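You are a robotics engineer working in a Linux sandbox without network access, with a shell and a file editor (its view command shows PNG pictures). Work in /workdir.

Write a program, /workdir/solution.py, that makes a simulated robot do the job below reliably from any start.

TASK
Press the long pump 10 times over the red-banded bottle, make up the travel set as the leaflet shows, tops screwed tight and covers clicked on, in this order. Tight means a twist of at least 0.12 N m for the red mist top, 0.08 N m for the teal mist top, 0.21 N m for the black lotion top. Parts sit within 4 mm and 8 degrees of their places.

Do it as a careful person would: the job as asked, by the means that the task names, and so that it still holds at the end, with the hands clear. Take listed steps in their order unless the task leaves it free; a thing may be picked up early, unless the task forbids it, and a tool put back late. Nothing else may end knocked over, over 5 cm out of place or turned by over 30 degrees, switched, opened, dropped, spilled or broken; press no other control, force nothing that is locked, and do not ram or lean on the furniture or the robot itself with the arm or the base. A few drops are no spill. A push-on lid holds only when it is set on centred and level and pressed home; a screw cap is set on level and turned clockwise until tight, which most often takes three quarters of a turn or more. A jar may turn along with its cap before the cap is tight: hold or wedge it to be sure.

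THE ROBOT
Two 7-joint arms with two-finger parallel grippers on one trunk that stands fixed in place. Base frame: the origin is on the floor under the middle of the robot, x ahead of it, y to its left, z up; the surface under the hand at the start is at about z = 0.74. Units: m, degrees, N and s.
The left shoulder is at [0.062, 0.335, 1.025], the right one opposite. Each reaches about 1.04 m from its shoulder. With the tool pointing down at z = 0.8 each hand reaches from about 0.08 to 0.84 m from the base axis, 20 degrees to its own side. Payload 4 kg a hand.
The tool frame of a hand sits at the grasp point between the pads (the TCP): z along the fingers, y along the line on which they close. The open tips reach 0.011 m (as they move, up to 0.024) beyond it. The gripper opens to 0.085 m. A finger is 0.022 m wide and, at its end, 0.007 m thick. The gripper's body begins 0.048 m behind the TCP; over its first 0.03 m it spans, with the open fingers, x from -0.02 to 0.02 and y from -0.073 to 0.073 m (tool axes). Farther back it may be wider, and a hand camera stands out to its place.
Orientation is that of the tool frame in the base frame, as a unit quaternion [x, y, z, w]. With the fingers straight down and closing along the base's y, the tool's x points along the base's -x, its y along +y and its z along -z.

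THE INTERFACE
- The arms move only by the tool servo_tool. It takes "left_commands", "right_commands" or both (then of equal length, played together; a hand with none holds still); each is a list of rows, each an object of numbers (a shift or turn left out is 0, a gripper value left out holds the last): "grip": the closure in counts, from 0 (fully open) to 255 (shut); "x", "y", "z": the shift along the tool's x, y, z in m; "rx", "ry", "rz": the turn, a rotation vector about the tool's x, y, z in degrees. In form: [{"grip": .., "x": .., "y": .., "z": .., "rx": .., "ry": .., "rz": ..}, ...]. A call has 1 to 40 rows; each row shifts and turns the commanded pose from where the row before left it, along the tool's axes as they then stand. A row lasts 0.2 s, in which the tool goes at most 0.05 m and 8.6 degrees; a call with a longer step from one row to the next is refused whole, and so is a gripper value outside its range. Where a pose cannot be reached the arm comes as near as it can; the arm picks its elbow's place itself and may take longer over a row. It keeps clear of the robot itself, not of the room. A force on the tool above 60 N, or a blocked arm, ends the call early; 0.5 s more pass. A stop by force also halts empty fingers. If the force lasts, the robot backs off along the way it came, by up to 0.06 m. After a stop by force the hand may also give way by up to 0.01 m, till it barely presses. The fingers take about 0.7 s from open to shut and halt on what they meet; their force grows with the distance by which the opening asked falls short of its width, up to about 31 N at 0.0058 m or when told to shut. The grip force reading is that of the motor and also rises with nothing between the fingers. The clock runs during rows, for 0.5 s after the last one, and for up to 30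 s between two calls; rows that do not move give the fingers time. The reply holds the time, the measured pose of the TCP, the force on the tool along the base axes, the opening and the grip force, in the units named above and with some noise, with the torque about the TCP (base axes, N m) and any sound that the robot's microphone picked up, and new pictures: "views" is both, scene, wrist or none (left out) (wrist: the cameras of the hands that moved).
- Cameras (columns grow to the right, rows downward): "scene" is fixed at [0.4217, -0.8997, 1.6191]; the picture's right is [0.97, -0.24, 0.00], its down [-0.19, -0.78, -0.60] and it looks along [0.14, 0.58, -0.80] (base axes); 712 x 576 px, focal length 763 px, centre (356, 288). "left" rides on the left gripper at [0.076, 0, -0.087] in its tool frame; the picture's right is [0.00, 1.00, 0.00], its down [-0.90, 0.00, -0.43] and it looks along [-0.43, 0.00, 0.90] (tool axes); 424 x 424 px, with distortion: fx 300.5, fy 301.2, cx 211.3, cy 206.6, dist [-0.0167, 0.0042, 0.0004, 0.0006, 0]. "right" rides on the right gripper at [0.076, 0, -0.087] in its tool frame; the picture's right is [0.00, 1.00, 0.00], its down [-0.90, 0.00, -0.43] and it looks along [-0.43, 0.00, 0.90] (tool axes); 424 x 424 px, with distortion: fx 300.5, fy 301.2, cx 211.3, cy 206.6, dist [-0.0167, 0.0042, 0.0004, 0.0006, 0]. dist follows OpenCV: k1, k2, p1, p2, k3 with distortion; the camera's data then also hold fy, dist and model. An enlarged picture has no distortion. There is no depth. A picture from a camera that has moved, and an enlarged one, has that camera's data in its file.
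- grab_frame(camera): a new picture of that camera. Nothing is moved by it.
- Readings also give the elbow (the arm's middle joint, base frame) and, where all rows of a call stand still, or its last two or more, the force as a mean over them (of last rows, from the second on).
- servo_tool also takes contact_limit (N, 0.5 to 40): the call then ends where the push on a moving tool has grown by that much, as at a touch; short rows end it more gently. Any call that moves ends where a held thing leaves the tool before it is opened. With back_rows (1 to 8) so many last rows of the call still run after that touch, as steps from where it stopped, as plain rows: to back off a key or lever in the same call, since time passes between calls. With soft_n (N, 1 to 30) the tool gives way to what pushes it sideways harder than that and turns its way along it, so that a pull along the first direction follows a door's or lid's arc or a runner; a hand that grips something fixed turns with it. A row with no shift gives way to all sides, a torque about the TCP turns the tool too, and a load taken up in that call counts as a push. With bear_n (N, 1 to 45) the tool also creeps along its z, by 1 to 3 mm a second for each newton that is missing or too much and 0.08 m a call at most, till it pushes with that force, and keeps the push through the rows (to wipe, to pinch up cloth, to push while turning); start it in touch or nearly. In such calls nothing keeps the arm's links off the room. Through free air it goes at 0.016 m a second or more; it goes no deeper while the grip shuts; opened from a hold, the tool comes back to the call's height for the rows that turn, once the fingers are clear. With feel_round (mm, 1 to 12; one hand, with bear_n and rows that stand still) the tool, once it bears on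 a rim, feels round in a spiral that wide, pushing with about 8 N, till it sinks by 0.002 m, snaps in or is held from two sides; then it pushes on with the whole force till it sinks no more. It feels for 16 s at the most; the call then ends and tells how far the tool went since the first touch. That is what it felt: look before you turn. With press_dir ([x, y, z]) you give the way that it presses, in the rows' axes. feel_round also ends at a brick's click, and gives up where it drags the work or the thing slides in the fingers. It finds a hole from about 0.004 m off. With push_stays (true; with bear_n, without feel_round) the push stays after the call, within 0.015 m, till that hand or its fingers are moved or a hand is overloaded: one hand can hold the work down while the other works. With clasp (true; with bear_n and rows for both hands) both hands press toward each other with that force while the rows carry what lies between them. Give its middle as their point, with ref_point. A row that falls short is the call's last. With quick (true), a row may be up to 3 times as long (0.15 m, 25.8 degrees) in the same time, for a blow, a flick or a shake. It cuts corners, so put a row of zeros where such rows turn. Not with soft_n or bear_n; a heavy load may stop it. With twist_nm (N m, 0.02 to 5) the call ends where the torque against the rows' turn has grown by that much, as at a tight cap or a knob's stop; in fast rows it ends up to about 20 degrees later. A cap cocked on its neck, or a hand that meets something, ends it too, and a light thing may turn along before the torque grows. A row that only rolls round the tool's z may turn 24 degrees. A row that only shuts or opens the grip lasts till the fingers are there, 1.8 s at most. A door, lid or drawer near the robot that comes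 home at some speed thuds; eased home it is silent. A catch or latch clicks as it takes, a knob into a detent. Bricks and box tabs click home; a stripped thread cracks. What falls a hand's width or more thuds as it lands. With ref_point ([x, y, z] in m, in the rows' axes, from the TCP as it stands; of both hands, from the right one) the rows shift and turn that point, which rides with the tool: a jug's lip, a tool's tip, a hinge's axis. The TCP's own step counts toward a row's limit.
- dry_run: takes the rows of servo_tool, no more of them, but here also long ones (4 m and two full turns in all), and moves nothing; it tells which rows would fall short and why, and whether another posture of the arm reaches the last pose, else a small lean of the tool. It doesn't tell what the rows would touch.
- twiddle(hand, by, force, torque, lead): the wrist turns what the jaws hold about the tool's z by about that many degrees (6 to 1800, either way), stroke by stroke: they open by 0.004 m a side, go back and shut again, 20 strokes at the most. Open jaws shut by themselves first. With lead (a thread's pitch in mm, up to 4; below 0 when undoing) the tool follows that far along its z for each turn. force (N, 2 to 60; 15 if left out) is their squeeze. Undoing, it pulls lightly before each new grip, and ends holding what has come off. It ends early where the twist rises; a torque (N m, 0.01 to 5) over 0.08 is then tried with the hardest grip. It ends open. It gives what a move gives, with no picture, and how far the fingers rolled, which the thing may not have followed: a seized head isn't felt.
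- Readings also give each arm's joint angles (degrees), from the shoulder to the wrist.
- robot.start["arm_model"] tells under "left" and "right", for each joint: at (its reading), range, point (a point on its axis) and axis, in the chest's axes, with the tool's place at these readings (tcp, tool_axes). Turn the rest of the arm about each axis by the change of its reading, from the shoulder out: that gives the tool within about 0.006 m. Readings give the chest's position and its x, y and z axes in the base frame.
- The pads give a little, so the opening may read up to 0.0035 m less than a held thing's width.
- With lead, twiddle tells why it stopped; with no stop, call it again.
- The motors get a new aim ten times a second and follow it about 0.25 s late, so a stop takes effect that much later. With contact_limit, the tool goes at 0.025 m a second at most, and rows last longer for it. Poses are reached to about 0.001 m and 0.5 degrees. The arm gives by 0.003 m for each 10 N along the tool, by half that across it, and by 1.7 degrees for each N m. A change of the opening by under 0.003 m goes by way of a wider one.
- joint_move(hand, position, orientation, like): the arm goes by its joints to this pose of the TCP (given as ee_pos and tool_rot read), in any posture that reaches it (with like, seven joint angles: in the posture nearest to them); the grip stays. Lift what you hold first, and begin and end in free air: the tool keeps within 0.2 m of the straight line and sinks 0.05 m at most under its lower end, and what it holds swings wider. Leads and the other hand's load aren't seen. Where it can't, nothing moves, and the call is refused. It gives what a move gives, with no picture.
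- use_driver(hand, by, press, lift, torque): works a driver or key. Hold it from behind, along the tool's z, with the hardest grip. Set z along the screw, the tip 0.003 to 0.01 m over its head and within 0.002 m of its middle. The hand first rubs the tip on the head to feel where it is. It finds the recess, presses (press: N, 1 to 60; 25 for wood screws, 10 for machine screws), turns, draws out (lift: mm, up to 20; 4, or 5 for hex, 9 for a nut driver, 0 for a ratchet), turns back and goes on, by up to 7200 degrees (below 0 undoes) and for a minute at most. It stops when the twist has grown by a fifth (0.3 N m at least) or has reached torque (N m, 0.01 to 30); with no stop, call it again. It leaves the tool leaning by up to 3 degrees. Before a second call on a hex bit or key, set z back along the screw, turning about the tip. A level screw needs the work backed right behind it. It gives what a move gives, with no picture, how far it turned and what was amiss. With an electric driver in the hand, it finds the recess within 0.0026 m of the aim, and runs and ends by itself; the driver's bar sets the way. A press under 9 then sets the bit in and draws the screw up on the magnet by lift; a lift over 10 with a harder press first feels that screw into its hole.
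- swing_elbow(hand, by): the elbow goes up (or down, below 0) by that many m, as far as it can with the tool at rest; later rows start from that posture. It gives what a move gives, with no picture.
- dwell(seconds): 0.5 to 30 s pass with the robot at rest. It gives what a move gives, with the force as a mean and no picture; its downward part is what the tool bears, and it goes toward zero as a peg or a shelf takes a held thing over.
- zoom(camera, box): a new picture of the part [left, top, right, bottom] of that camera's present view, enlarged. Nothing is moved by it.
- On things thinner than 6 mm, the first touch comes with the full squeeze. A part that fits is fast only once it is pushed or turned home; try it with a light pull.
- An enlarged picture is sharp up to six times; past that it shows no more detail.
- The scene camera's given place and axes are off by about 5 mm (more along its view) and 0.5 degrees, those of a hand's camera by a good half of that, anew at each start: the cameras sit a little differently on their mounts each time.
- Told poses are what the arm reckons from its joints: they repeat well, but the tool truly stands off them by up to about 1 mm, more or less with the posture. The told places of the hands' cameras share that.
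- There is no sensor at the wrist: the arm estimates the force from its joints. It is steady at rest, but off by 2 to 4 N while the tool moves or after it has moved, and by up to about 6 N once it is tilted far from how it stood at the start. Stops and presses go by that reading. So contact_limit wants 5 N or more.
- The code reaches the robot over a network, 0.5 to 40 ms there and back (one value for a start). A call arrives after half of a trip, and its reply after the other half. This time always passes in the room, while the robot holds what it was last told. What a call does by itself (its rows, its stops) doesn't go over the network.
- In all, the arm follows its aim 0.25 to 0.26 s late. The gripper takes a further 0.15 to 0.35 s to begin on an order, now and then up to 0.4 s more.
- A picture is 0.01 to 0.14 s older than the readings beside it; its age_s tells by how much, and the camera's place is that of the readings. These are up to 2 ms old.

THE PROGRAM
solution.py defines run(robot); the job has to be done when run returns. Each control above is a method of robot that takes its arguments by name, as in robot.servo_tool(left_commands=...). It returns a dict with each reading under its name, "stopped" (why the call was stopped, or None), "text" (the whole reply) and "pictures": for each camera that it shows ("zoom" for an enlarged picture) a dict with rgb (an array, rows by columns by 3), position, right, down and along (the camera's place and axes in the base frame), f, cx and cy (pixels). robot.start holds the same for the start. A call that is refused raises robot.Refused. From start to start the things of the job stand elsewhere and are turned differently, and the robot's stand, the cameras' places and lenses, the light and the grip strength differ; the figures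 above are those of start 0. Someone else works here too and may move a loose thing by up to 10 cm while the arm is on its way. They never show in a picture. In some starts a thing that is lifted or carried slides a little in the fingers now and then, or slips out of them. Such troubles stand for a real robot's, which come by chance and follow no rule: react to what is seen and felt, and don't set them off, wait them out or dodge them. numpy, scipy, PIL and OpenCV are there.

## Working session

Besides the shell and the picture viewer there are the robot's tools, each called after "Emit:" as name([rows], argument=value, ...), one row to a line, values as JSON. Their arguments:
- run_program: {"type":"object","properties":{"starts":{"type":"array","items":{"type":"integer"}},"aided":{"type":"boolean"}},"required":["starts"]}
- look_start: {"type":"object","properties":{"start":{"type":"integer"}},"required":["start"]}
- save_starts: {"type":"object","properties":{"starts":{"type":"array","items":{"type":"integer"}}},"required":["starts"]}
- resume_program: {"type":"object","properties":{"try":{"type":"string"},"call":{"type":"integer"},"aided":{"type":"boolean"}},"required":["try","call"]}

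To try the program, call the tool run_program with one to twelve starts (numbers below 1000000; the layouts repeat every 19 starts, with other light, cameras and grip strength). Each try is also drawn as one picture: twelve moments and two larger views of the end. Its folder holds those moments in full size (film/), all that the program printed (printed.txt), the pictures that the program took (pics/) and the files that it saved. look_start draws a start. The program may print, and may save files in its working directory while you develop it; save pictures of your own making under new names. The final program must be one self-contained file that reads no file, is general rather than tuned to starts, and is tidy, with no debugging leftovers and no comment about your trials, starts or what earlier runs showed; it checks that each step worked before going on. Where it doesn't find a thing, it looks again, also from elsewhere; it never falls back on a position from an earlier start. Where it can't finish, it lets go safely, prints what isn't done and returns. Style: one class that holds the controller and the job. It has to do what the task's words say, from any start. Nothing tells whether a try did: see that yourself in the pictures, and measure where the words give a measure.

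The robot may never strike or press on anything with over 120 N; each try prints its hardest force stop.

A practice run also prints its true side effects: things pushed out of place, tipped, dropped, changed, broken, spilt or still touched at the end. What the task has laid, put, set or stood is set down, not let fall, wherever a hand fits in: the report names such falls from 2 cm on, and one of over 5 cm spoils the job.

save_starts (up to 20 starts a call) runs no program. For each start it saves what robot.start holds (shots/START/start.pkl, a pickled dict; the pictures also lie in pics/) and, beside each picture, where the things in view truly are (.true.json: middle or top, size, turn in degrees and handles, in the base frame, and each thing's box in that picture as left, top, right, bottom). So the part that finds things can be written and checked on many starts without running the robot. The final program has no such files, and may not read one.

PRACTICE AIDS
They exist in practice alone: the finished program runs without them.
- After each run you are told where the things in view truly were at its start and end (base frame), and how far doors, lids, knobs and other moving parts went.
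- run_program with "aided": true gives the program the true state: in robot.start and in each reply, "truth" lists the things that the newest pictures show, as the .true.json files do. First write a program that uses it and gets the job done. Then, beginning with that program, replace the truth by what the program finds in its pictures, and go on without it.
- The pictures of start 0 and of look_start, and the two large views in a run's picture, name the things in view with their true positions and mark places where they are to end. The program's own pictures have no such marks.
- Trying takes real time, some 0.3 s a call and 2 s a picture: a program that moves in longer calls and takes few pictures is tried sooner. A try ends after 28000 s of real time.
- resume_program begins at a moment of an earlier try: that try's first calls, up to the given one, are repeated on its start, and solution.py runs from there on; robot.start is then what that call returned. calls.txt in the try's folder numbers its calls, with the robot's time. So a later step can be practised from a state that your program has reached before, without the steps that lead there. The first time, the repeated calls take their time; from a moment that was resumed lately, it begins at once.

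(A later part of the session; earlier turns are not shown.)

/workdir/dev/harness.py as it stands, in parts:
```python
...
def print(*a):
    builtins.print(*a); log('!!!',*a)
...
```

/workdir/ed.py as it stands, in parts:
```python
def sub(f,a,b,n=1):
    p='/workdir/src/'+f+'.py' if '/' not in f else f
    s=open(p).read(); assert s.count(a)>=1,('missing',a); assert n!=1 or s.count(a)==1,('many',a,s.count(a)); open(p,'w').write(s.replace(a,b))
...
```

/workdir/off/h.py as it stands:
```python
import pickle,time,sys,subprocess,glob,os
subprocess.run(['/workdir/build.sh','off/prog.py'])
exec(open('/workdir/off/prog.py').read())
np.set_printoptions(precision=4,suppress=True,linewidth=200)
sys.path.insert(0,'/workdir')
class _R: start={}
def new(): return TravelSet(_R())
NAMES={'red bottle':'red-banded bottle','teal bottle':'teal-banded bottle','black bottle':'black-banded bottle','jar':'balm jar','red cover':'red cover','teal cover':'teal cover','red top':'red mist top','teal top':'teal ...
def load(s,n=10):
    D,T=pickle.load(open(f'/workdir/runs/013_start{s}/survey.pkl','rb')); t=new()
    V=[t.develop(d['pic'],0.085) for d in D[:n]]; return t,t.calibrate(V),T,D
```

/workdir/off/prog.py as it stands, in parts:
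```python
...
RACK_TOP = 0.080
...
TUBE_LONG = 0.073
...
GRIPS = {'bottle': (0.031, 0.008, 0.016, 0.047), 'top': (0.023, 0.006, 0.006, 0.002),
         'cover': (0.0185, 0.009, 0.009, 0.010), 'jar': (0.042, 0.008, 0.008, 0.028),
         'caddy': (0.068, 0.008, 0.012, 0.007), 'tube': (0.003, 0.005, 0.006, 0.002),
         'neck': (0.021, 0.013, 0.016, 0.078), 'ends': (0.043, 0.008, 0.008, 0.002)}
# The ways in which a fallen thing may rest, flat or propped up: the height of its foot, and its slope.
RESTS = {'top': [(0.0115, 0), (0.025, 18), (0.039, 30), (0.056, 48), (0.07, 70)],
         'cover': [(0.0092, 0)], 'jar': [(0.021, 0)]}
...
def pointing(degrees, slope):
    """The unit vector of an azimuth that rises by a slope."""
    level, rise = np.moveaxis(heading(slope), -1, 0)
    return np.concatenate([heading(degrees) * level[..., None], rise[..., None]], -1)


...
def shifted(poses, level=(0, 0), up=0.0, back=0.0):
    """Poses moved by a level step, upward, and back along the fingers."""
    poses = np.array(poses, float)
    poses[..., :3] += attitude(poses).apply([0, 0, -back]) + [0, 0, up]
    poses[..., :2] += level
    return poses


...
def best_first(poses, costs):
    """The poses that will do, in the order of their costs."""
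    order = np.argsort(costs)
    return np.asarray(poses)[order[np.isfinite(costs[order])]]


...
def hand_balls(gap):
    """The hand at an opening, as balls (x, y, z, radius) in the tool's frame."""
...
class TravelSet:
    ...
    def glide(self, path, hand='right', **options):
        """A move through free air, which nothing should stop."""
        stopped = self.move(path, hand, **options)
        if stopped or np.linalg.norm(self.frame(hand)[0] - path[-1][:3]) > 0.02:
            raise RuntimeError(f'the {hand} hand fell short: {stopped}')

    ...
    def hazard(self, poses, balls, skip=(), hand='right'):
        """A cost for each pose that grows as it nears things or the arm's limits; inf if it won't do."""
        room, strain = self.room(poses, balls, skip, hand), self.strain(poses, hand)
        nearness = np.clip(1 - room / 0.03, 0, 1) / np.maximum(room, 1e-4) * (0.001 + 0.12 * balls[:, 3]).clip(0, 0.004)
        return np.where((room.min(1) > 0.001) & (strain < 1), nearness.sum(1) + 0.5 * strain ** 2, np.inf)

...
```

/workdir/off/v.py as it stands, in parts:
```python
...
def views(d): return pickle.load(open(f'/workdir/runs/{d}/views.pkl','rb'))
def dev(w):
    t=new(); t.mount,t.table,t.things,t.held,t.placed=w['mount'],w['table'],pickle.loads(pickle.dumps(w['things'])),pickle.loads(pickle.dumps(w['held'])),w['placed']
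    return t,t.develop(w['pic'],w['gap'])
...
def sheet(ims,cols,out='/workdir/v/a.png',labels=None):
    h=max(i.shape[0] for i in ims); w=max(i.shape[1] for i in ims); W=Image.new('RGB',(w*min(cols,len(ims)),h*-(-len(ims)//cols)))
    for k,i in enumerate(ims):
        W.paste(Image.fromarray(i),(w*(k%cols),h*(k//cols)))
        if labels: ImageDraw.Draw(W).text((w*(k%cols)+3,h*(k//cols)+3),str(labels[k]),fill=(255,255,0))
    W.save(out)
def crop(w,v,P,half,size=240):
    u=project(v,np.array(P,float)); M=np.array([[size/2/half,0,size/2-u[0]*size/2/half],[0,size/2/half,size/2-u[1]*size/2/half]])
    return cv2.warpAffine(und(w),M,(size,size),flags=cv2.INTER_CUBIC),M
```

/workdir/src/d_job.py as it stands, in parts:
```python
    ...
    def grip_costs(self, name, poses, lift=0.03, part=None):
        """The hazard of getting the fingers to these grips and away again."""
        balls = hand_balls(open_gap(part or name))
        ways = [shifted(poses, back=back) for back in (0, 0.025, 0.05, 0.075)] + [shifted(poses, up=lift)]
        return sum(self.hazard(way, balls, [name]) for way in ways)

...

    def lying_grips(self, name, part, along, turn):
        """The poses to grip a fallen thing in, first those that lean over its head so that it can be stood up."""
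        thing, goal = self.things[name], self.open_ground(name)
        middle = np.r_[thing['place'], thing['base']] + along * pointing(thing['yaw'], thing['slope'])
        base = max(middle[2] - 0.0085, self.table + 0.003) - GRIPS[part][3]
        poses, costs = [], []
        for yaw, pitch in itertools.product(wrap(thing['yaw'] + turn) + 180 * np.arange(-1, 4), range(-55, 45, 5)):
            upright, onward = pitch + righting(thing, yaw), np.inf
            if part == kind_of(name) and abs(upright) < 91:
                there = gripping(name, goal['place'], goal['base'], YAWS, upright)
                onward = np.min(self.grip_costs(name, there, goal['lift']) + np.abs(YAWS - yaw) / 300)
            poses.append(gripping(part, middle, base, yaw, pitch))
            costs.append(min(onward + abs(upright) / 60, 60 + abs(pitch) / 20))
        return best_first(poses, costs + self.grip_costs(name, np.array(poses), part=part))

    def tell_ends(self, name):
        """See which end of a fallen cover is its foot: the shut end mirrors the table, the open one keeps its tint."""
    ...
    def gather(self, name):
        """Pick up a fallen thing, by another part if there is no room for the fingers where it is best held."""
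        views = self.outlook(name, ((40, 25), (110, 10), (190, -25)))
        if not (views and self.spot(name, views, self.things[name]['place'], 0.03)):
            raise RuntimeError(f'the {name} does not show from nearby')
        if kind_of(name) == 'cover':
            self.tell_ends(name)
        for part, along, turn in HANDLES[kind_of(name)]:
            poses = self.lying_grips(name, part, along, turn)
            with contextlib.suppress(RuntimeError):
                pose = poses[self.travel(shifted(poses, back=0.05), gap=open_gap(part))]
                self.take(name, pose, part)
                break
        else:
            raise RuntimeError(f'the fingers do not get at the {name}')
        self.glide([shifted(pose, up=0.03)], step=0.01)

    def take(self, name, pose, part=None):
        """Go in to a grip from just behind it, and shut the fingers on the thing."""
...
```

```bash
cd /workdir && cat src/c_see.py
```

```text
    # ---------------------------------------------------------------- seeing

    def develop(self, picture, gap):
        """A picture of the right camera, undistorted, in colours relative to the table's."""
        lens = np.array([[picture['f'], 0, picture['cx']],
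                         [0, picture.get('fy', picture['f']), picture['cy']], [0, 0, 1]])
        rgb = picture['rgb']
        if picture.get('dist') is not None:
            rgb = cv2.undistort(rgb, lens, np.array(picture['dist'], float))
        image = cv2.GaussianBlur(np.log(rgb.astype(np.float32) + 6), (0, 0), 0.6)
        image = image @ np.float32([[1, 0, 1 / 3], [-1, 1, 1 / 3], [0, -1, 1 / 3]])
        pixels = image[:230:3, ::3].reshape(-1, 3)
        warm = pixels[:, 0] + pixels[:, 1] > 0.35
        view = {'image': image - np.median(pixels[warm] if warm.any() else pixels, 0),
                'lens': lens, 'gap': gap,
                'told': (np.array(picture['position'], float),
                         np.array([picture['right'], picture['down'], picture['along']], float))}
        return self.mounted(view, self.mount)

    @staticmethod
    def mounted(view, mount):
        """The view with the camera shifted and turned on its mount."""
        place, axes = view['told']
        return dict(view, place=place + mount[:3] @ axes,
                    axes=Rotation.from_rotvec(mount[3:6]).as_matrix() @ axes)

    def flatten(self, view, step):
        """The picture laid out on the table, and which of its cells the camera sees."""
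        cells = grid(MAP_ORIGIN + MAP_SIZE / 2, MAP_SIZE / 2, step)
        pixels = project(view, np.dstack([cells, np.full(cells.shape[:2], self.table)]))
        return sample(view['image'], pixels), in_sight(view, pixels)

    def grain_matches(self, views):
        """Patches of wood grain found in two views each: (view, view, pixels, pixels)."""
        step, patch, play = 0.001, 24, 16
        reach = patch + play
        flats = []
        for view in views:
            image, seen = self.flatten(view, step)
            grey = np.ascontiguousarray(image[..., 2])
            flats.append((cv2.GaussianBlur(grey, (0, 0), 0.8) - cv2.GaussianBlur(grey, (0, 0), 6),
                          ndimage.minimum_filter(seen, 2 * reach + 1, mode='constant')))
        matches = []
        for (i, (one, seen)), (j, (other, also)) in itertools.combinations(enumerate(flats), 2):
            found = []
            for row, col in np.argwhere((seen & also)[::30, ::30]) * 30:
                fit = cv2.matchTemplate(other[row - reach:row + reach + 1, col - reach:col + reach + 1],
                                        one[row - patch:row + patch + 1, col - patch:col + patch + 1],
                                        cv2.TM_CCOEFF_NORMED)
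                a, b = np.unravel_index(fit.argmax(), fit.shape)
                if fit[a, b] < 0.7 or min(a, b) < 1 or max(a, b) > 2 * play - 1:
                    continue
                peak = fit[a - 1:a + 2, b - 1:b + 2]
                mixed = (peak[2, 2] + peak[0, 0] - peak[2, 0] - peak[0, 2]) / 4
                bend = -np.array([[peak[:, 1] @ [1, -2, 1], mixed], [mixed, peak[1] @ [1, -2, 1]]])
                if np.linalg.eigvalsh(bend)[0] > 0.003:
                    shift = np.linalg.solve(bend, [peak[2, 1] - peak[0, 1], peak[1, 2] - peak[1, 0]]) / 2
                    found.append([[row, col], [row + a - play + shift[0], col + b - play + shift[1]]])
            if found:
                points = np.dstack([MAP_ORIGIN + step * np.array(found), np.full((len(found), 2), self.table)])
                matches.append((i, j, project(views[i], points[:, 0]), project(views[j], points[:, 1])))
        return matches

    def calibrate(self, views):
        """Find how the camera sits on its mount, so that the table's grain agrees in all views."""
        matches = self.grain_matches(views)
        count = sum(len(match[2]) for match in matches)
        if count < 100:
            return views
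        spread = np.array([0.003, 0.003, 0.006, 0.006, 0.006, 0.006, 0.001])

        def misfit(guess):
            seated = [self.mounted(view, guess * spread) for view in views]
            height = TABLE + guess[6] * spread[6]
            gaps = np.vstack([(cast(seated[i], a, height) - cast(seated[j], b, height))[:, :2]
                              / (seated[i]['place'][2] - height) for i, j, a, b in matches]).ravel() / 0.0015
            return np.r_[np.sign(gaps) * np.sqrt(np.log1p(gaps ** 2) * 100 / count), guess]

        found = least_squares(misfit, np.zeros(7), max_nfev=60).x * spread
        self.mount, self.table = found[:6], TABLE + found[6]
        return [self.mounted(view, self.mount) for view in views]

    def likeness(self, view, shape, feet, axes, play, tinted):
        """How well an outline fits the picture at each foot and axis, from -1 to 1; 0 where out of sight.

        play is how far off, in metres, the place may be and still fit.  Unless tinted, the
        edges alone count, which places them more exactly.
        """
        radius, height, angle, out, up = shape[:, :5].T[..., None]
        weights, lower, upper = np.split(shape[:, 6:].astype(np.float32), 3, 1)
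        seen = in_sight(view, project(view, feet + height.mean() * axes))
        fit = np.zeros(len(feet))
        if not seen.any():
            return fit
        feet, axes = feet[seen, None], axes[seen, None]
        side = np.cross(axes, view['place'] - feet)
        far = np.linalg.norm(side, axis=2, keepdims=True)
        turn = angle / 90 * np.arccos(np.minimum(radius / far, 0.5))
        way = np.cos(turn) * np.cross(side / far, axes) + np.sin(turn) * (side / far)
        points, inward = feet + radius * way + height * axes, out * way + up * axes
        pixels = project(view, points)
        across = project(view, points + 0.001 * inward) - pixels
        length = np.maximum(1.6, play * view['lens'][0, 0] / np.linalg.norm(points - view['place'], axis=2))
        across *= (length / (np.linalg.norm(across, axis=2) + 1e-6))[..., None]
        inner, outer, beyond = (sample(view['image'], pixels + k * across) for k in (1, -1, -2.2))
        edges = ((inner - outer) * weights).sum(2)
        if tinted:
            within, without = (np.clip(np.minimum(colour - lower, upper - colour).min(2) / 0.15 + slack, 0, 1)
                               for colour, slack in ((inner, 1), (beyond, 0.3)))
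            marks = np.tanh(edges) * within * (1 - shape[:, 5] * without)
            fit[seen] = marks.mean(1) - 0.5 * marks.std(1)
        else:
            fit[seen] = np.tanh(edges / 2).mean(1)
        return fit

    def agreement(self, views, shape, places, base, play, tinted=True, axes=(0, 0, 1)):
        """The likeness at each place in the views that show it best."""
        feet = np.c_[places.reshape(-1, 2), np.broadcast_to(base, places.size // 2)]
        axes = np.broadcast_to(axes, feet.shape)
        fits = np.sort([self.likeness(view, shape, feet, axes, play, tinted) for view in views], 0)
        return np.average(fits[-3:], 0, [1, 2, 2][-len(views):]).reshape(places.shape[:-1])

    def sharpen(self, views, shape, place, base):
        """Home in on an outline near a place; gives the place and how well the outline fits."""
        for play, tinted in ((0.002, True), (0.001, False), (0.0005, False), (0.00025, False)):
            places = grid(place, 2 * play, play / 2)
            fits = self.agreement(views, shape, places, base, play, tinted)
            weights = np.maximum(fits - fits.max() + 0.02, 0) ** 2
            place = np.tensordot(weights, places, 2) / weights.sum()
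        return place, float(self.agreement(views, shape, place[None], base, 0.0015)[0])

    def candidates(self, views, shape, base, centre, half):
        """The likeliest places of an outline in a region, as (place, fit), the best first."""
        places = grid(centre, half, 0.004 if np.max(half) > 0.02 else 0.002)
        fits = self.agreement(views, shape, places, base, 0.003 if np.max(half) > 0.02 else 0.0015)
        peaks = np.argwhere(fits == ndimage.maximum_filter(fits, 5))
        peaks = peaks[np.argsort(-fits[tuple(peaks.T)])[:6]]
        found = [self.sharpen(views, shape, places[tuple(peak)], base) for peak in peaks]
        return sorted(found, key=lambda option: -option[1])

    def find_lying(self, name, views, centre, half):
        """The likeliest pose of a thing on its side, as (x, y, z of its foot, azimuth, slope), and its fit."""
        def fits(poses, shape, play):
            return self.agreement(views, shape, poses[:, :2], poses[:, 2], play, axes=pointing(*poses[:, 3:].T))

        shape, random = self.shapes['lying ' + name], np.random.default_rng(0)
        places, rests = grid(centre, half, 0.005).reshape(-1, 2), RESTS[kind_of(name)]
        groups = [np.c_[places, np.tile([self.table + height, yaw, slope], (len(places), 1))]
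                  for yaw in range(0, 360, 20) for height, slope in rests]
        spread = [0.002, 0.002, 0.002, 6, 6] if len(rests) > 1 else [0.002, 0.002, 0, 6, 0]
        marks = np.concatenate([fits(group, shape[shape[:, 1] >= 0][::2], 0.003) for group in groups])
        poses = np.vstack(groups)
        for scale in 0.8 ** np.arange(14):
            poses = np.repeat(poses[np.argsort(-marks)[:int(100 * scale) + 20]], 25, 0)
            poses += scale * random.normal(0, spread, poses.shape)
            marks = fits(poses, shape, 0.0012 + 0.0018 * scale)
        best = np.argsort(-marks)[:20]
        return np.median(poses[best], 0), marks[best].mean()

    def marks_of(self, slot):
        """The outlines that show at one of the caddy's holes, the highest first, as (shape, height of its foot)."""
        marks = [(self.shapes[name], self.table + SEATS[kind_of(name)])
                 for name in self.placed[::-1] if name.split()[0] == slot]
        if len(marks) == 1 and slot != 'jar':
            marks.insert(0, (self.shapes['neck'], marks[0][1]))
        return marks or [(self.shapes['big hole' if slot == 'jar' else 'hole'], self.table)]

    def find_caddy(self, views, centre, half):
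        """The caddy's (x, y, yaw) from its holes and what stands in them, and how well the worst one fits."""
        step = 0.003
        places = grid(centre, np.add(half, 0.08), step)
        along = np.array(list(HOLES.values()))
        maps = [np.max([self.agreement(views, shape, places, base, step) for shape, base in self.marks_of(slot)], 0)
                for slot in HOLES]
        inside = (np.abs(places - centre) <= np.add(half, step)).all(2)
        # Its holes are nearly evenly spaced, so once it is known it is not taken to have turned end for end.
        yaws = self.things['caddy']['yaw'] + np.arange(-60, 61, 2) if 'caddy' in self.things else range(0, 360, 2)
        best = (-np.inf, None)
        for yaw in yaws:
            shifts = np.round(along[:, None] * heading(yaw) / step).astype(int)
            fits = np.where(inside, sum(np.roll(fit, -shift, (0, 1)) for fit, shift in zip(maps, shifts)), -9)
            if fits.max() > best[0]:
                best = fits.max(), places[np.unravel_index(fits.argmax(), fits.shape)] + along[:, None] * heading(yaw)
        holes, fits = zip(*(max((self.sharpen(views, shape, hole, base) for shape, base in self.marks_of(slot)),
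                                key=lambda option: option[1]) for hole, slot in zip(best[1], HOLES)))
        way, middle = np.polyfit(along, holes, 1, w=np.maximum(fits, 0.01) ** 2)
        return np.r_[middle, azimuth(way)], min(fits)

    def find_spout(self, views, place):
        """The azimuth of the long pump's spout, and how well it shows."""
        turns = np.arange(0, 360, 0.5)
        along = np.linspace(0.4, 0.92, 7)[:, None, None] * SPOUT_REACH
        fits = 0
        for view in views:
            def band(side):
                places = place + along * heading(turns) + side * heading(turns + 90)
                return warmth(view, places, self.table + PUMP_TALL - 0.006)
            middle = np.mean([band(side) for side in np.linspace(-0.005, 0.005, 5)], 0)
            marks = np.tanh(((band(0.018) + band(-0.018)) / 2 - middle) / 2)
            fits = fits + (marks.mean(0) + marks.min(0)) / 2 / len(views)
        fits = ndimage.gaussian_filter1d(fits, 4, mode='wrap')
        return turns[fits.argmax()], fits.max()

    def find_lotion_spout(self, view):
        """The azimuth of the lotion top's spout in a view from straight above, and how well it shows."""
        top = self.things['black top']

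        def edges(rim, outward, height):
            outer, inner = (warmth(view, rim + out * outward, top['base'] + height) for out in (0.001, -0.001))
            return np.tanh((outer - inner) / 2).mean(-1)

        def spout_edge(along, side, facing):
            along, side = np.broadcast_arrays(np.c_[along], np.c_[side])
            return edges(place + along * heading(turns) + side * heading(turns + 90), heading(turns + facing), 0.036)

        ring, places = heading(np.arange(0, 360, 10)), grid(top['place'], 0.005, 0.00025).reshape(-1, 1, 2)
        place = places[edges(places + 0.0113 * ring, ring, 0.012).argmax()]
        turns = np.arange(0, 360, 0.5)[:, None]
        crossing = np.min([spout_edge(np.linspace(0.008, 0.010, 5), 0.0061 * way, 90 * way) for way in (-1, 1)], 0)
        beyond = np.mean([spout_edge(np.linspace(0.013, 0.019, 7), 0.0059 * way, 90 * way) for way in (-1, 1)]
                         + [spout_edge(0.021, np.linspace(-0.004, 0.004, 7), 0)], 0)
        fits = ndimage.gaussian_filter1d(crossing + beyond, 2, mode='wrap') / 2

        # The bottle's shoulder shows as a wood-coloured ring, which only the spout breaks.
        shoulder = place + np.c_[np.linspace(0.0115, 0.0145, 7)] * heading(turns)
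        tint = warmth(view, shoulder, top['base'], (1, 1, 0)).max(1)
        both = fits + 2 * ndimage.uniform_filter1d(np.median(tint) - tint, 110, mode='wrap')
        near = np.abs(wrap(turns - turns[both.argmax()])[:, 0]) < 8
        return wrap(turns[np.where(near, fits, -1).argmax(), 0]), both.max()

    def look(self):
        """A picture from the right hand at rest."""
        self.servo('right', [{}], views='wrist')
        return self.develop(self.now['pictures']['right'], self.gap())

    def steady(self, pitch):
        """The nearest pitch that doesn't tip the held thing far."""
        return np.clip(pitch, self.held['pitch'] - 20, self.held['pitch'] + 20) if self.held else pitch

    def outlook(self, name, angles):
        """Pictures of a thing from above, for each (turn from outward, pitch) that the arm gets to."""
        thing, views = self.things[name], []
        target = np.r_[thing['place'], self.table + (0.19 if name == 'pump' else 0.04)]
        outward = azimuth(target - SHOULDER['right'])
        for turn, pitch in angles:
            poses, costs = [], []
            for far, more, lean in itertools.product((0.24, 0.28, 0.33, 0.38), (0, -20, 20), (0, -10, 10)):
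                pose = np.r_[target, outward + turn + more, self.steady(pitch + lean)]
                pose[:3] -= attitude(pose).apply(CAMERA + far * np.array([-0.3, 0, 0.954]))
                poses.append(pose)
                costs.append(abs(far - 0.27) + abs(more) / 200 + abs(lean) / 100 + 20 * max(0.93 - pose[2], 0))
            costs = costs + self.hazard(poses, np.vstack([hand_balls(0.085), self.load_balls()]))
            try:
                self.travel(best_first(poses, costs)[:3], gap=None if self.held else 0.085)
            except RuntimeError:
                continue
            views.append(self.look())
        return views

    def spot(self, name, views, centre, half):
        """Look for a thing in a region of the views; notes its place and tells whether it shows."""
        if self.lies(name):
            return self.spot_lying(name, views, centre, half)
        kind = kind_of(name)
        base = self.things[name]['base'] if name in self.things and name not in self.dropped else self.ground(name)
        yaw = self.things[name]['yaw'] if name in self.things else 0.0
        if kind == 'caddy':
            found, fit = self.find_caddy(views, centre, half)
            options = [(found[:2], fit)]
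            yaw = found[2]
        else:
            others = [thing['place'] for other, thing in self.things.items()
                      if other != name and kind_of(other) in ('bottle', 'cover', 'jar', 'pump')
                      and abs(thing['base'] - base) < 0.003 and not (self.held and self.held['name'] == other)]
            shapes = [self.shapes['collar' if name == 'black top' and len(views) == 1 else name]]
            if kind == 'bottle' and np.max(half) < 0.02:
                shapes.append(self.shapes['neck'])
            options = [(place, fit) for shape in shapes
                       for place, fit in self.candidates(views, shape, base, centre, half)
                       if all(np.linalg.norm(place - other) > 0.018 for other in others)]
        place, fit = max(options, key=lambda option: option[1], default=(centre, 0))
        astray = kind == 'top' and name in self.dropped and np.linalg.norm(place - self.slots[name]) > 0.008
        if fit < SURE[kind] or astray:
            fallen = len(views) > 1 if name in self.dropped else len(views) > 3 and name in self.things
            return fallen and self.spot_lying(name, views, centre, half)
        self.things[name] = {'place': place, 'base': base, 'yaw': yaw}
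        if kind == 'caddy':
            self.note_set()
        if kind == 'top' and base < self.table + RACK_TOP + 0.002:
            self.note_rack(name)
        return True

    def spot_lying(self, name, views, centre, half):
        """The same for a thing that has fallen on its side."""
        if kind_of(name) not in RESTS:
            return False
        pose, fit = self.find_lying(name, views, centre, half)
        if fit < SURE['lying ' + name]:
            return False
        self.things[name] = {'place': pose[:2], 'base': pose[2], 'yaw': pose[3], 'slope': pose[4]}
        self.dropped.add(name)
        return True

    def lies(self, name):
        return 'slope' in self.things.get(name, ())

    def hole(self, slot):
        caddy = self.things['caddy']
        return caddy['place'] + HOLES[slot] * heading(caddy['yaw'])

    def seat(self, name):
        """The place of a thing in the set, and the height of its foot there."""
        return {'place': self.hole(name.split()[0]), 'base': self.table + SEATS[kind_of(name)]}

    def note_set(self):
        """Place the things that are in the set by the caddy."""
        for name in self.placed:
            self.things[name].update(self.seat(name))

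    def note_rack(self, found):
        """Place the rack by the tops that stand in it, one of which has just been found; they face the robot."""
        names = [tint + ' top' for tint in COLOURS]
        if 'rack' in self.things:
            shift = self.things[found]['place'] - self.slots[found]
            if np.linalg.norm(shift) > 0.008:
                self.slots = {name: place + shift for name, place in self.slots.items()}
                self.things['rack']['place'] = self.things['rack']['place'] + shift
                for name in set(names) - set(self.placed):
                    self.things[name]['place'] = self.slots[name]
        elif all(name in self.things for name in names):
            places = np.array([self.things[name]['place'] for name in names])
            across = np.linalg.svd(places - places.mean(0))[2][1]
            yaw = azimuth(across * np.sign(-across[0]))
            self.things['rack'] = {'place': places.mean(0), 'base': self.table, 'yaw': yaw}
            for name in names:
                self.things[name]['yaw'], self.slots[name] = yaw, self.things[name]['place']

    def search(self, name):
        """Look for a thing from several sides: around its last place, then all over the table.

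        Gives the views that were taken.
        """
        views = self.outlook(name, ((40, 20), (90, 10), (160, -10)))
        if views and self.spot(name, views, self.things[name]['place'], 0.14):
            return views
        for pose in SURVEY:
            self.travel([(*pose[:2], pose[2] + up, pose[3], self.steady(pose[4])) for up in (0, 0.05)])
            views.append(self.look())
        if not self.spot(name, views, WORK_MIDDLE, WORK_HALF):
            raise RuntimeError(f'the {name} is not to be found')
        return views

    def confirm(self, name, views, within=0.008):
        """Make sure of a thing's place, from elsewhere if the views don't show it; it is an error if it has moved."""
        last = self.things[name]
        if not (views and self.spot(name, views, last['place'], 0.008)):
            self.search(name)
        found = self.things[name]
        if (np.linalg.norm(found['place'] - last['place']) > within or abs(wrap(found['yaw'] - last['yaw'])) > 4
                or found.keys() != last.keys()):
            raise RuntimeError(f'the {name} has been moved')

    def map_table(self, views):
        """Find the table's near edge, the leaflet, and whatever else stands about."""
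        cells = grid(MAP_ORIGIN + MAP_SIZE / 2, MAP_SIZE / 2, MAP_STEP)
        wood = seen = 0
        for view in views:
            image, inside = self.flatten(view, MAP_STEP)
            wood = wood + (inside & (np.abs(image[..., 0] - 0.01) < 0.12) & (np.abs(image[..., 1] - 0.06) < 0.29)
                           & (image[..., 2] > -0.9))
            seen = seen + inside
        share = wood / np.maximum(seen, 1)
        rise = np.convolve(share[:70, 40:200].mean(1), [1, 1, 1, -1, -1, -1], 'valid')
        self.table_edge = MAP_ORIGIN[0] + MAP_STEP * (rise.argmax() + 2.5)

        feet = grid((0.82, -0.42), (0.2, 0.22), MAP_STEP).reshape(-1, 2)
        best = (0.3, None)
        for yaw in range(-24, 25, 2):
            line = feet[:, None] + np.linspace(-0.2, 0.2, 21)[:, None] * heading(yaw + 90)
            sides = [(line + step * heading(yaw) - MAP_ORIGIN) / MAP_STEP for step in (-0.008, 0.008)]
            before, behind = (sample(np.float32(share), np.float32(side)[..., ::-1]) for side in sides)
            fits = (before - behind).mean(1)
            if fits.max() > best[0]:
                best = fits.max(), {'place': feet[fits.argmax()], 'base': self.table, 'yaw': yaw}
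        if best[1]:
            self.things['leaflet'] = best[1]

        footing = np.min([self.footing(name, cells) for name in self.things], 0)
        taken = (wood == 0) & (cells[..., 0] > self.table_edge + 0.015) & (footing > 0.012)
        taken = ndimage.binary_opening(taken, np.ones((3, 3)))
        depth = ndimage.distance_transform_edt(taken) * MAP_STEP
        height = np.where(taken, np.clip(0.03 + 4 * (depth - 0.02), 0.03, 0.11), -1)
        solid = np.arange(0, 0.24, MAP_STEP) <= height[..., None]
        self.clutter = np.float32(ndimage.distance_transform_edt(~solid) * MAP_STEP - MAP_STEP / 2)

    def footing(self, name, places):
        """How far places on the table are from a thing, seen from above."""
        thing = self.things[name]
        along, side = ((places - thing['place']) @ heading(thing['yaw'] + turn) for turn in (0, 90))
        return np.min([np.hypot(np.maximum(np.abs(along - middle) - long, 0), np.maximum(np.abs(side) - wide, 0))
                       - rounding for middle, long, wide, rounding, _, _ in parts_of(name)], 0)
```

```bash
cd /workdir && for d in runs/0[12][0-9]_* runs/03*; do if [ -f $d/printed.txt ] && grep -q "slipped out" $d/printed.txt; then echo "$d: $(grep -v '^recover\|^back' $d/printed.txt | grep 'slipped out' | cut -c1-70 | tr '\n' ';') => $(tail -1 $d/printed.txt | cut -c1-40)"; fi; done 2>/dev/null | cut -c1-220
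```

```text
runs/015_start3: placing the caddy: the caddy slipped out of the fingers; => Not done: placing the caddy, the red bot
runs/021_start2: the red bottle: the red bottle slipped out of the fingers; => Not done: tightening the red top, settin
runs/021_start4: tightening the black top: the black top slipped out of the fingers; => Not done: tightening the black top, taki
runs/024_start20: filling the red bottle: the red bottle slipped out of the fingers;the red cover: the red cover slipped out of the fingers; => The travel set is made up.
runs/024_start28: the red bottle: the red bottle slipped out of the fingers; => Not done: the red top, the teal top, the
runs/026_start46: the teal bottle: the teal bottle slipped out of the fingers; => The travel set is made up.
runs/026_start49: the red top: the red top slipped out of the fingers; => The travel set is made up.
runs/027_start49: placing the caddy: the caddy slipped out of the fingers;the red top: the red top slipped out of the fingers; => Not done: the red top, the teal top, the
runs/029_start1:  => done
runs/031_start0: the black bottle: the black bottle slipped out of the fingers;the red top: the red top slipped out of the fingers (forced, lifted);the teal top: the teal top slipped out of the fingers (forced, inserte; 
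runs/031_start1: the black bottle: the black bottle slipped out of the fingers (forced,;the teal top: the teal top slipped out of the fingers (forced, sight);the black top: the black top slipped out of the fingers (force
runs/031_start10: the black bottle: the black bottle slipped out of the fingers (forced,;the red top: the red top slipped out of the fingers;the teal top: the teal top slipped out of the fingers (forced, sight); => Not d
runs/031_start11: the red top: the red top slipped out of the fingers (forced, lifted); => Not done: the red top, the teal top, the
runs/031_start12: the red top: the red top slipped out of the fingers (forced, lifted);the teal top: the teal top slipped out of the fingers (forced, inserte; => Not done: the teal top, the black top, t
runs/031_start16: the black bottle: the black bottle slipped out of the fingers (forced,;the teal top: the teal top slipped out of the fingers (forced, sight); => Not done: the teal top, the black top, t
runs/031_start17: the teal bottle: the teal bottle slipped out of the fingers (forced, l;the red top: the red top slipped out of the fingers (forced, lined); => Not done: the red top, the teal top, the
runs/031_start4: the teal bottle: the teal bottle slipped out of the fingers (forced, l;the red top: the red top slipped out of the fingers (forced, lined); => Not done: the red top, the teal top, the
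runs/031_start9: the teal bottle: the teal bottle slipped out of the fingers (forced, l;the red top: the red top slipped out of the fingers (forced, lined); => Not done: the red top, the teal top, the
runs/032_start3:  => done
runs/033_start70: placing the caddy: the caddy slipped out of the fingers;the jar: the jar slipped out of the fingers; => Not done: the jar, checking the set
runs/034_start89: placing the caddy: the caddy slipped out of the fingers; => Not done: the teal bottle, the black bot
runs/035_start1:  => done
runs/035_start89: the teal top: the teal top slipped out of the fingers; => Not done: the teal top, the black top, t
```

```bash
cd /workdir && export PYTHONPATH=$PYTHONPATH:off OMP_NUM_THREADS=1 && cat off/v.py && cat > off/q3.py <<'E'
from v import *
V=views('035_start89')
for i,w in enumerate(V):
    if 250<w['n']<270: print(i,w['n'],w['title'],w['pose'].round(3))
E
python3 off/q3.py
```

```text
from h import *
from PIL import Image, ImageDraw
def views(d): return pickle.load(open(f'/workdir/runs/{d}/views.pkl','rb'))
def dev(w):
    t=new(); t.mount,t.table,t.things,t.held,t.placed=w['mount'],w['table'],pickle.loads(pickle.dumps(w['things'])),pickle.loads(pickle.dumps(w['held'])),w['placed']
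    return t,t.develop(w['pic'],w['gap'])
def und(w):
    p=w['pic']; K=np.array([[p['f'],0,p['cx']],[0,p['fy'],p['cy']],[0,0,1]]); return cv2.undistort(p['rgb'],K,np.array(p['dist']))
def sheet(ims,cols,out='/workdir/v/a.png',labels=None):
    h=max(i.shape[0] for i in ims); w=max(i.shape[1] for i in ims); W=Image.new('RGB',(w*min(cols,len(ims)),h*-(-len(ims)//cols)))
    for k,i in enumerate(ims):
        W.paste(Image.fromarray(i),(w*(k%cols),h*(k//cols)))
        if labels: ImageDraw.Draw(W).text((w*(k%cols)+3,h*(k//cols)+3),str(labels[k]),fill=(255,255,0))
    W.save(out)
def crop(w,v,P,half,size=240):
    u=project(v,np.array(P,float)); M=np.array([[size/2/half,0,size/2-u[0]*size/2/half],[0,size/2/half,size/2-u[1]*size/2/half]])
    return cv2.warpAffine(und(w),M,(size,size),flags=cv2.INTER_CUBIC),M
34 254 the teal top [  0.656  -0.264   0.847 229.868   9.764]
35 258 the teal top [ 0.607 -0.316  0.945 46.783 19.961]
36 261 the teal top [ 0.659 -0.305  0.955 96.513  9.999]
37 264 the teal top [  0.631  -0.261   0.957 166.499 -10.064]
38 267 the teal top [  0.361  -0.601   1.058 -19.66   10.247]
```

```bash
cd /workdir && export PYTHONPATH=$PYTHONPATH:off OMP_NUM_THREADS=1 && cat > off/q3.py <<'E'
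from v import *
V=views('035_start89')
ims=[]
for w in V[35:38]:
    t,v=dev(w); ims.append(crop(w,v,[0.651,-0.265,0.814],80,420)[0])
sheet(ims,3)
E
python3 off/q3.py; cat src/b_move.py
```

```text
class TravelSet:
    """The controller and the job.  A step that cannot go on raises RuntimeError."""

    def __init__(self, robot):
        self.robot = robot
        self.now = dict(robot.start)
        self.shapes = outlines()
        self.mount, self.table = np.zeros(6), TABLE
        self.things = {}        # name: {'place': (x, y), 'base': height of its foot, 'yaw', and 'slope' if it lies}
        self.held = None        # the right hand's load: 'foot' in the tool's frame, the 'pitch' that has it upright
        self.dropped = set()    # the things that have slipped out of the fingers and are yet to be set right
        self.slots = {}         # where each top hangs in the rack
        self.placed = []        # the things that are in the set
        self.clasping = False   # whether the left hand's fingers are about a bottle
        self.way = None         # the heading from which the left hand reaches the caddy
        self.clutter = None     # distances to whatever else stands on the table
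        self.table_edge = 0.3
        self.presses = 0
        self.heard = ''         # the sounds since this was last cleared

    # ---------------------------------------------------------------- moving

    def frame(self, hand='right'):
        return np.array(self.now[hand + '_ee_pos'], float), Rotation.from_quat(self.now[hand + '_tool_rot'])

    def pose(self, hand='right'):
        """The hand's pose, with the yaw counted on as the last joint stands."""
        place, rotation = self.frame(hand)
        yaw = azimuth(rotation.apply([0, 1, 0])) - 90
        fingers = rotation.apply([0, 0, 1])
        roll = self.now[hand + '_joint angles'][6]
        near = azimuth(place - SHOULDER[hand]) + 180 + (roll if hand == 'right' else -roll)
        pitch = np.degrees(np.arctan2(fingers[:2] @ heading(yaw), -fingers[2]))
        return np.r_[place, near + wrap(yaw - near), pitch]

    def gap(self, hand='right'):
        return self.now[hand + '_finger_gap']

    def servo(self, hand, rows, **options):
        """Play rows; gives why they were stopped, or None."""
        for first in range(0, len(rows), 40):
            self.now.update(self.robot.servo_tool(**{hand + '_commands': rows[first:first + 40]}, **options))
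            self.heard += self.now['text'].partition('heard:')[2].partition('\n')[0]
            if self.now['stopped']:
                break
        if self.held:
            self.track_load()
        return self.now['stopped']

    def track_load(self):
        """Note where the held thing is now; it is an error if it has left the fingers."""
        name = self.held['name']
        if self.gap() < 0.4 * GRIPS[self.held['part']][0] or 'left the tool' in str(self.now['stopped']):
            self.held = None
            self.dropped.add(name)
            self.things[name]['base'] = self.ground(name)
            raise RuntimeError(f'the {name} slipped out of the fingers')
        place, rotation = self.frame()
        if self.held['part'] == 'bottle' and self.gap() < GRIPS['neck'][0] + 0.003:
            self.held.update(part='neck', foot=self.held['foot'] + rotation.inv().apply([0, 0, -NECK_SLIDE]))
        foot = place + rotation.apply(self.held['foot'])
        self.things[name] = {'place': foot[:2], 'base': foot[2], 'yaw': wrap(self.pose()[3] + self.held['turn'])}

    def ground(self, name):
        """The height at which a thing stands until it goes into the set."""
        return self.table + RACK_TOP * (kind_of(name) == 'top')

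    def rows(self, hand, path, step, turn):
        """The rows that lead from where the hand is through the poses of a path."""
        poses = densify([self.pose(hand), *path], step, turn)
        rotations = Rotation.concatenate([self.frame(hand)[1], attitude(poses[1:])])
        shifts = rotations[:-1].inv().apply(np.diff(poses[:, :3], axis=0))
        turns = (rotations[:-1].inv() * rotations[1:]).as_rotvec(degrees=True)
        return [dict(zip(('x', 'y', 'z', 'rx', 'ry', 'rz'), map(float, row))) for row in np.c_[shifts, turns]]

    def move(self, path, hand='right', step=0.04, gap=None, **options):
        """Go through poses in straight legs; gives why the hand was stopped, or None."""
        rows = self.rows(hand, path, step, 8.0)
        if gap is not None:
            rows[0]['grip'] = self.counts(gap)
        return self.servo(hand, rows, **options)

    def glide(self, path, hand='right', **options):
        """A move through free air, which nothing should stop."""
        stopped = self.move(path, hand, **options)
        if stopped or np.linalg.norm(self.frame(hand)[0] - path[-1][:3]) > 0.02:
            raise RuntimeError(f'the {hand} hand fell short: {stopped}')

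    def settle(self, pose, hand='right', point=(0, 0, 0)):
        """Go to a nearby pose, and correct until a point of the tool is where that pose puts it."""
        aim = pose[:3] + attitude(pose).apply(point)
        self.glide([pose], hand, step=0.02)
        for _ in range(3):
            place, rotation = self.frame(hand)
            error = aim - place - rotation.apply(point)
            if np.linalg.norm(error[:2]) < 0.0006 and abs(error[2]) < 0.0015:
                break
            self.nudge(0.5 * error, hand)

    def nudge(self, shift, hand='right', rows=1, **options):
        """Shift the commanded pose by a step in base axes."""
        step = self.frame(hand)[1].inv().apply(shift) / rows
        return self.servo(hand, [dict(zip('xyz', map(float, step)))] * rows, **options)

    @staticmethod
    def counts(gap):
        return int(np.interp(gap, [0, 0.0184, 0.0312, 0.0583, 0.085], [255, 200, 160, 80, 0]))

    def fingers(self, gap, hand='right'):
        self.servo(hand, [{'grip': self.counts(gap)}])

    def get_ready(self, hand, pose):
        """Swing an arm to a pose, in the posture from which it works."""
        self.now.update(self.robot.joint_move(hand=hand, position=pose[:3].tolist(), like=POSTURE[hand],
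                                              orientation=attitude(pose).as_quat().tolist()))

    def twisted(self):
        """Whether the right arm's elbow or wrist has gone over, which leaves it little room to move."""
        swivel, lean, _, _, roll, bend, _ = self.now['right_joint angles']
        return abs(swivel) > 110 or lean < -20 or (bend < 0 and abs(roll) > 100)

    def unwind(self):
        """Raise the right hand and swing its arm back into posture, unless it carries a thing upright."""
        if self.held and self.held['name'] not in self.dropped:
            return
        rise = densify([self.pose(), shifted(self.pose(), up=1.1 - self.pose()[2])], 0.01, 5)[1:]
        if self.room(rise, np.vstack([hand_balls(self.gap()), self.load_balls()])).min() > 0:
            self.move(rise[-1:])
        if self.pose()[2] > 1.02:
            with contextlib.suppress(self.robot.Refused):
                self.get_ready('right', READY['right'])

    def in_reach(self, path, hand='right'):
        rows = self.rows(hand, path, 0.15, 40)
        try:
            return 'short' not in self.robot.dry_run(**{hand + '_commands': rows})['text']
        except self.robot.Refused:
            return False

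    # ---------------------------------------------------------------- planning

    def distances(self, points, skip, hand):
        """How far points are from the table, the things on it and the other hand, up to 0.1 m."""
        nearest = np.minimum(points[:, 2] - self.table, 0.1)
        if self.clutter is not None:
            cells = (points - np.r_[MAP_ORIGIN, self.table]) / MAP_STEP
            nearest = np.minimum(nearest, ndimage.map_coordinates(self.clutter, cells.T, order=1, mode='nearest'))
        for name, thing in self.things.items():
            if name in skip or (self.held and name == self.held['name']):
                continue
            offset = points[:, :2] - thing['place']
            close = np.flatnonzero((offset ** 2).sum(1) < (0.45 if name == 'leaflet' else 0.2) ** 2)
            along, side = (offset[close] @ heading(thing['yaw'] + turn) for turn in (0, 90))
            height = points[close, 2] - thing['base']
            for middle, long, wide, rounding, low, high in parts_of(name):
                level = np.hypot(np.maximum(np.abs(along - middle) - long, 0), np.maximum(np.abs(side) - wide, 0))
                upright = np.maximum(np.maximum(low - height, height - high), 0)
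                nearest[close] = np.minimum(nearest[close], np.hypot(np.maximum(level - rounding, 0), upright))
        other = 'left' if hand == 'right' else 'right'
        if other not in skip:
            place, rotation = self.frame(other)
            balls = hand_balls(self.gap(other))
            close = np.flatnonzero(np.linalg.norm(points - place - rotation.apply([0, 0, -0.15]), axis=1) < 0.32)
            apart = cdist(points[close], place + rotation.apply(balls[:, :3])) - balls[:, 3]
            nearest[close] = np.minimum(nearest[close], apart.min(1))
        return nearest

    def room(self, poses, balls, skip=(), hand='right'):
        """The clearance of each ball at each pose."""
        poses = np.atleast_2d(poses)
        points = poses[:, None, :3] + balls[:, :3] @ attitude(poses).as_matrix().transpose(0, 2, 1)
        return self.distances(points.reshape(-1, 3), skip, hand).reshape(len(poses), -1) - balls[:, 3]

    @staticmethod
    def strain(poses, hand='right'):
        """How near the arm is to its limits at each pose: 0 at ease, 1 at about the limit."""
        poses = np.atleast_2d(poses)
        fingers = attitude(poses).apply([0, 0, 1])
        wrist = poses[:, :3] - 0.3095 * fingers - SHOULDER[hand]
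        span = np.linalg.norm(wrist, axis=1)
        limits = [(span - (0.67 if hand == 'right' else 0.61)) / 0.06, (0.32 - span) / 0.06, np.zeros(len(poses))]
        if hand == 'right':
            dip = np.arccos(np.clip((span ** 2 - 0.078) / (0.629 * span), -1, 1)) - np.arcsin(wrist[:, 2] / span)
            forearm = np.c_[heading(azimuth(wrist)) * np.cos(dip)[:, None], -np.sin(dip)]
            bend = np.degrees(np.arccos(np.clip((forearm * fingers).sum(1), -1, 1)))
            limits += [(np.abs(poses[:, 3] - azimuth(wrist) - 180) - 150) / 40, (bend - 100) / 17]
        else:
            limits.append((0.11 - wrist[:, 0]) / 0.03)
        return np.max(limits, 0)

    def hazard(self, poses, balls, skip=(), hand='right'):
        """A cost for each pose that grows as it nears things or the arm's limits; inf if it won't do."""
        room, strain = self.room(poses, balls, skip, hand), self.strain(poses, hand)
        nearness = np.clip(1 - room / 0.03, 0, 1) / np.maximum(room, 1e-4) * (0.001 + 0.12 * balls[:, 3]).clip(0, 0.004)
        return np.where((room.min(1) > 0.001) & (strain < 1), nearness.sum(1) + 0.5 * strain ** 2, np.inf)

    def load_balls(self):
        """The held thing as points in the tool's frame."""
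        if not self.held:
            return np.zeros((0, 4))
        skin = attitude([0, 0, 0, 0, self.held['pitch']]).inv().apply(skin_of(self.held['name'], self.held['turn']))
        return np.c_[skin + self.held['foot'], np.zeros(len(skin))]

    def come_clear(self):
        """Raise the right hand straight out of whatever it or its load is on or in."""
        balls = np.vstack([hand_balls(self.gap()), self.load_balls()])
        for _ in range(3):
            poses = np.array([shifted(self.pose(), up=up) for up in np.arange(0, 0.13, 0.005)])
            first = (self.room(poses, balls).min(1) > 0.003).argmax()
            if first:
                self.move([poses[first]], step=0.01)

    def route(self, goal, hand, gap):
        """A way to a pose that keeps clear of everything, rising or drawing back as needed, or None."""
        start = self.pose(hand)
        balls = hand_balls(self.gap(hand))
        if gap is not None:
            balls = np.unique(np.vstack([balls, hand_balls(gap)]), axis=0)
        if hand == 'right':
            balls = np.vstack([balls, self.load_balls()])

        def toll(path):
            poses = densify(path, 0.012, 5)[1:]
            leaving = (np.abs(poses - start) < [0.007, 0.007, 0.007, 3, 3]).all(1)
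            costs = np.where(leaving, 0, self.hazard(poses, balls, hand=hand))
            return np.linalg.norm(np.diff(path, axis=0)[:, :3], axis=1).sum() + 0.1 * costs.sum()

        def exits(pose):
            inward = SHOULDER[hand][:2] - pose[:2]
            inward *= 0.12 / np.linalg.norm(inward)
            rear = -0.09 * heading(pose[3]) * np.sign(pose[4] + 1)
            ways = [way for up in (0, 0.04, 0.08, 0.13, 0.19) for way in (
                [shifted(pose, up=up)], [shifted(pose, inward, up)],
                [shifted(pose, rear, min(up, 0.02)), shifted(pose, rear, up)])]
            return [(toll([pose, *way]), way) for way in ways]

        pairs = [(cost + more, out, back[::-1])
                 for (cost, out), (more, back) in itertools.product(exits(start), exits(goal))]
        bounds = [ends + np.linalg.norm(out[-1][:3] - back[0][:3]) for ends, out, back in pairs]
        ways = []
        for index in np.argsort(bounds):
            if bounds[index] > (ways[2][0] if len(ways) > 2 else 99):
                break
            ends, out, back = pairs[index]
            ways = sorted(ways + [(ends + toll([out[-1], back[0]]), [*out, *back, goal])], key=lambda way: way[0])
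        for cost, path in ways[:8]:
            path = [b for a, b in zip([start] + path, path) if np.abs(b - a).max() > 1e-6] or [goal]
            if np.isfinite(cost) and self.in_reach(path, hand):
                return path
        return None

    def travel(self, goals, hand='right', gap=None):
        """Go to the first of these poses to which there is a clear way; gives which it was."""
        if hand == 'right' and self.twisted():
            self.unwind()
        for index, goal in enumerate(np.reshape(goals, (-1, 5))[:10]):
            path = self.route(goal, hand, gap)
            if path:
                self.glide(path, hand, step=0.025 if self.held else 0.04, gap=gap)
                return index
        raise RuntimeError(f'the {hand} hand has no clear way')
```

View /workdir/v/a.png

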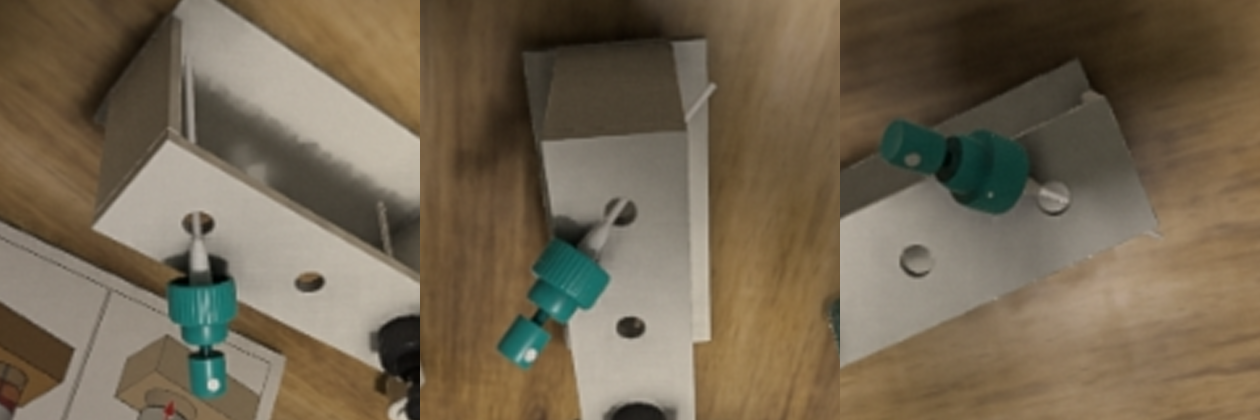

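```bash
cd /workdir && export PYTHONPATH=$PYTHONPATH:off OMP_NUM_THREADS=1 && python3 - <<'E'
from ed import *
sub('a_head',"""RESTS = {'top': [(0.0115, 0), (0.025, 18), (0.039, 30), (0.056, 48), (0.07, 70)],""","""RESTS = {'top': [(0.0115, 0), (0.025, 18), (0.039, 30), (0.056, 48), (0.07, 70), (RACK_TOP + 0.009, 38)],""")
sub('d_job','''    def lying_grips(self, name, part, along, turn):''','''    def way_out(self, name):
        """The change of pose that frees a fallen thing: up, or along its tube while that is through the rack."""
        thing = self.things[name]
        racked = thing['base'] > self.table + RACK_TOP and thing['slope'] > 15
        return np.r_[TUBE_LONG * pointing(thing['yaw'], thing['slope']) if racked else (0, 0, 0.03), 0, 0]

    def lying_grips(self, name, part, along, turn):''')
sub('d_job','''        return best_first(poses, costs + self.grip_costs(name, np.array(poses), part=part))
''','''        costs += self.hazard(poses + self.way_out(name), hand_balls(GRIPS[part][0]), [name])
        return best_first(poses, costs + self.grip_costs(name, np.array(poses), part=part))
''')
sub('d_job','''            self.tell_ends(name)
        for part''','''            self.tell_ends(name)
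        way_out = self.way_out(name)
        for part''')
sub('d_job','''        self.glide([shifted(pose, up=0.03)], step=0.01)

    def take''','''        self.glide([pose + way_out], step=0.01)

    def take''')
E
grep -n "costs += self.hazard(poses + self.way_out" -B8 -A2 src/d_job.py; cat off/h.py | head -20; ./build.sh off/sol.py 2>/dev/null; cat build.sh rs.sh
```

```text
76-        poses, costs = [], []
77-        for yaw, pitch in itertools.product(wrap(thing['yaw'] + turn) + 180 * np.arange(-1, 4), range(-55, 45, 5)):
78-            upright, onward = pitch + righting(thing, yaw), np.inf
79-            if part == kind_of(name) and abs(upright) < 91:
80-                there = gripping(name, goal['place'], goal['base'], YAWS, upright)
81-                onward = np.min(self.grip_costs(name, there, goal['lift']) + np.abs(YAWS - yaw) / 300)
82-            poses.append(gripping(part, middle, base, yaw, pitch))
83-            costs.append(min(onward + abs(upright) / 60, 60 + abs(pitch) / 20))
84:        costs += self.hazard(poses + self.way_out(name), hand_balls(GRIPS[part][0]), [name])
85-        return best_first(poses, costs + self.grip_costs(name, np.array(poses), part=part))
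86-
import pickle,time,sys,subprocess,glob,os
subprocess.run(['/workdir/build.sh','off/prog.py'])
exec(open('/workdir/off/prog.py').read())
np.set_printoptions(precision=4,suppress=True,linewidth=200)
sys.path.insert(0,'/workdir')
class _R: start={}
def new(): return TravelSet(_R())
NAMES={'red bottle':'red-banded bottle','teal bottle':'teal-banded bottle','black bottle':'black-banded bottle','jar':'balm jar','red cover':'red cover','teal cover':'teal cover','red top':'red mist top','teal top':'teal mist top','black top':'black lotion top','caddy':'bamboo caddy','pump':'round sanitiser bottle'}
def load(s,n=10):
    D,T=pickle.load(open(f'/workdir/runs/013_start{s}/survey.pkl','rb')); t=new()
    V=[t.develop(d['pic'],0.085) for d in D[:n]]; return t,t.calibrate(V),T,D
#!/bin/bash
# build.sh [out] [extra files...]
cd /workdir; out=${1:-solution.py}; shift
{ cat src/a_head.py; echo; echo; cat src/b_move.py; echo; cat src/c_see.py; echo; cat src/d_job.py; for f in "$@"; do echo; echo; cat $f; done; } > $out
python3 -m py_compile $out
#!/bin/bash
# rs.sh rundir step last [extra]: build a dev solution that resumes at a saved step; prints the call number
python3 - "$@" <<'P'
import sys,pickle,zlib,base64,subprocess
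d,i,last=sys.argv[1],int(sys.argv[2]),int(sys.argv[3])
raw=open(f'runs/{d}/state{i:02d}.pkl','rb').read()
open('dev/resume.py','w').write(f"\nFIRST,LAST,RESUME={i},{last},{base64.b64encode(zlib.compress(raw))!r}\n")
subprocess.run(['./build.sh','solution.py','dev/harness.py','dev/resume.py']+sys.argv[4:])
print('call',pickle.loads(raw)[0])
P
```

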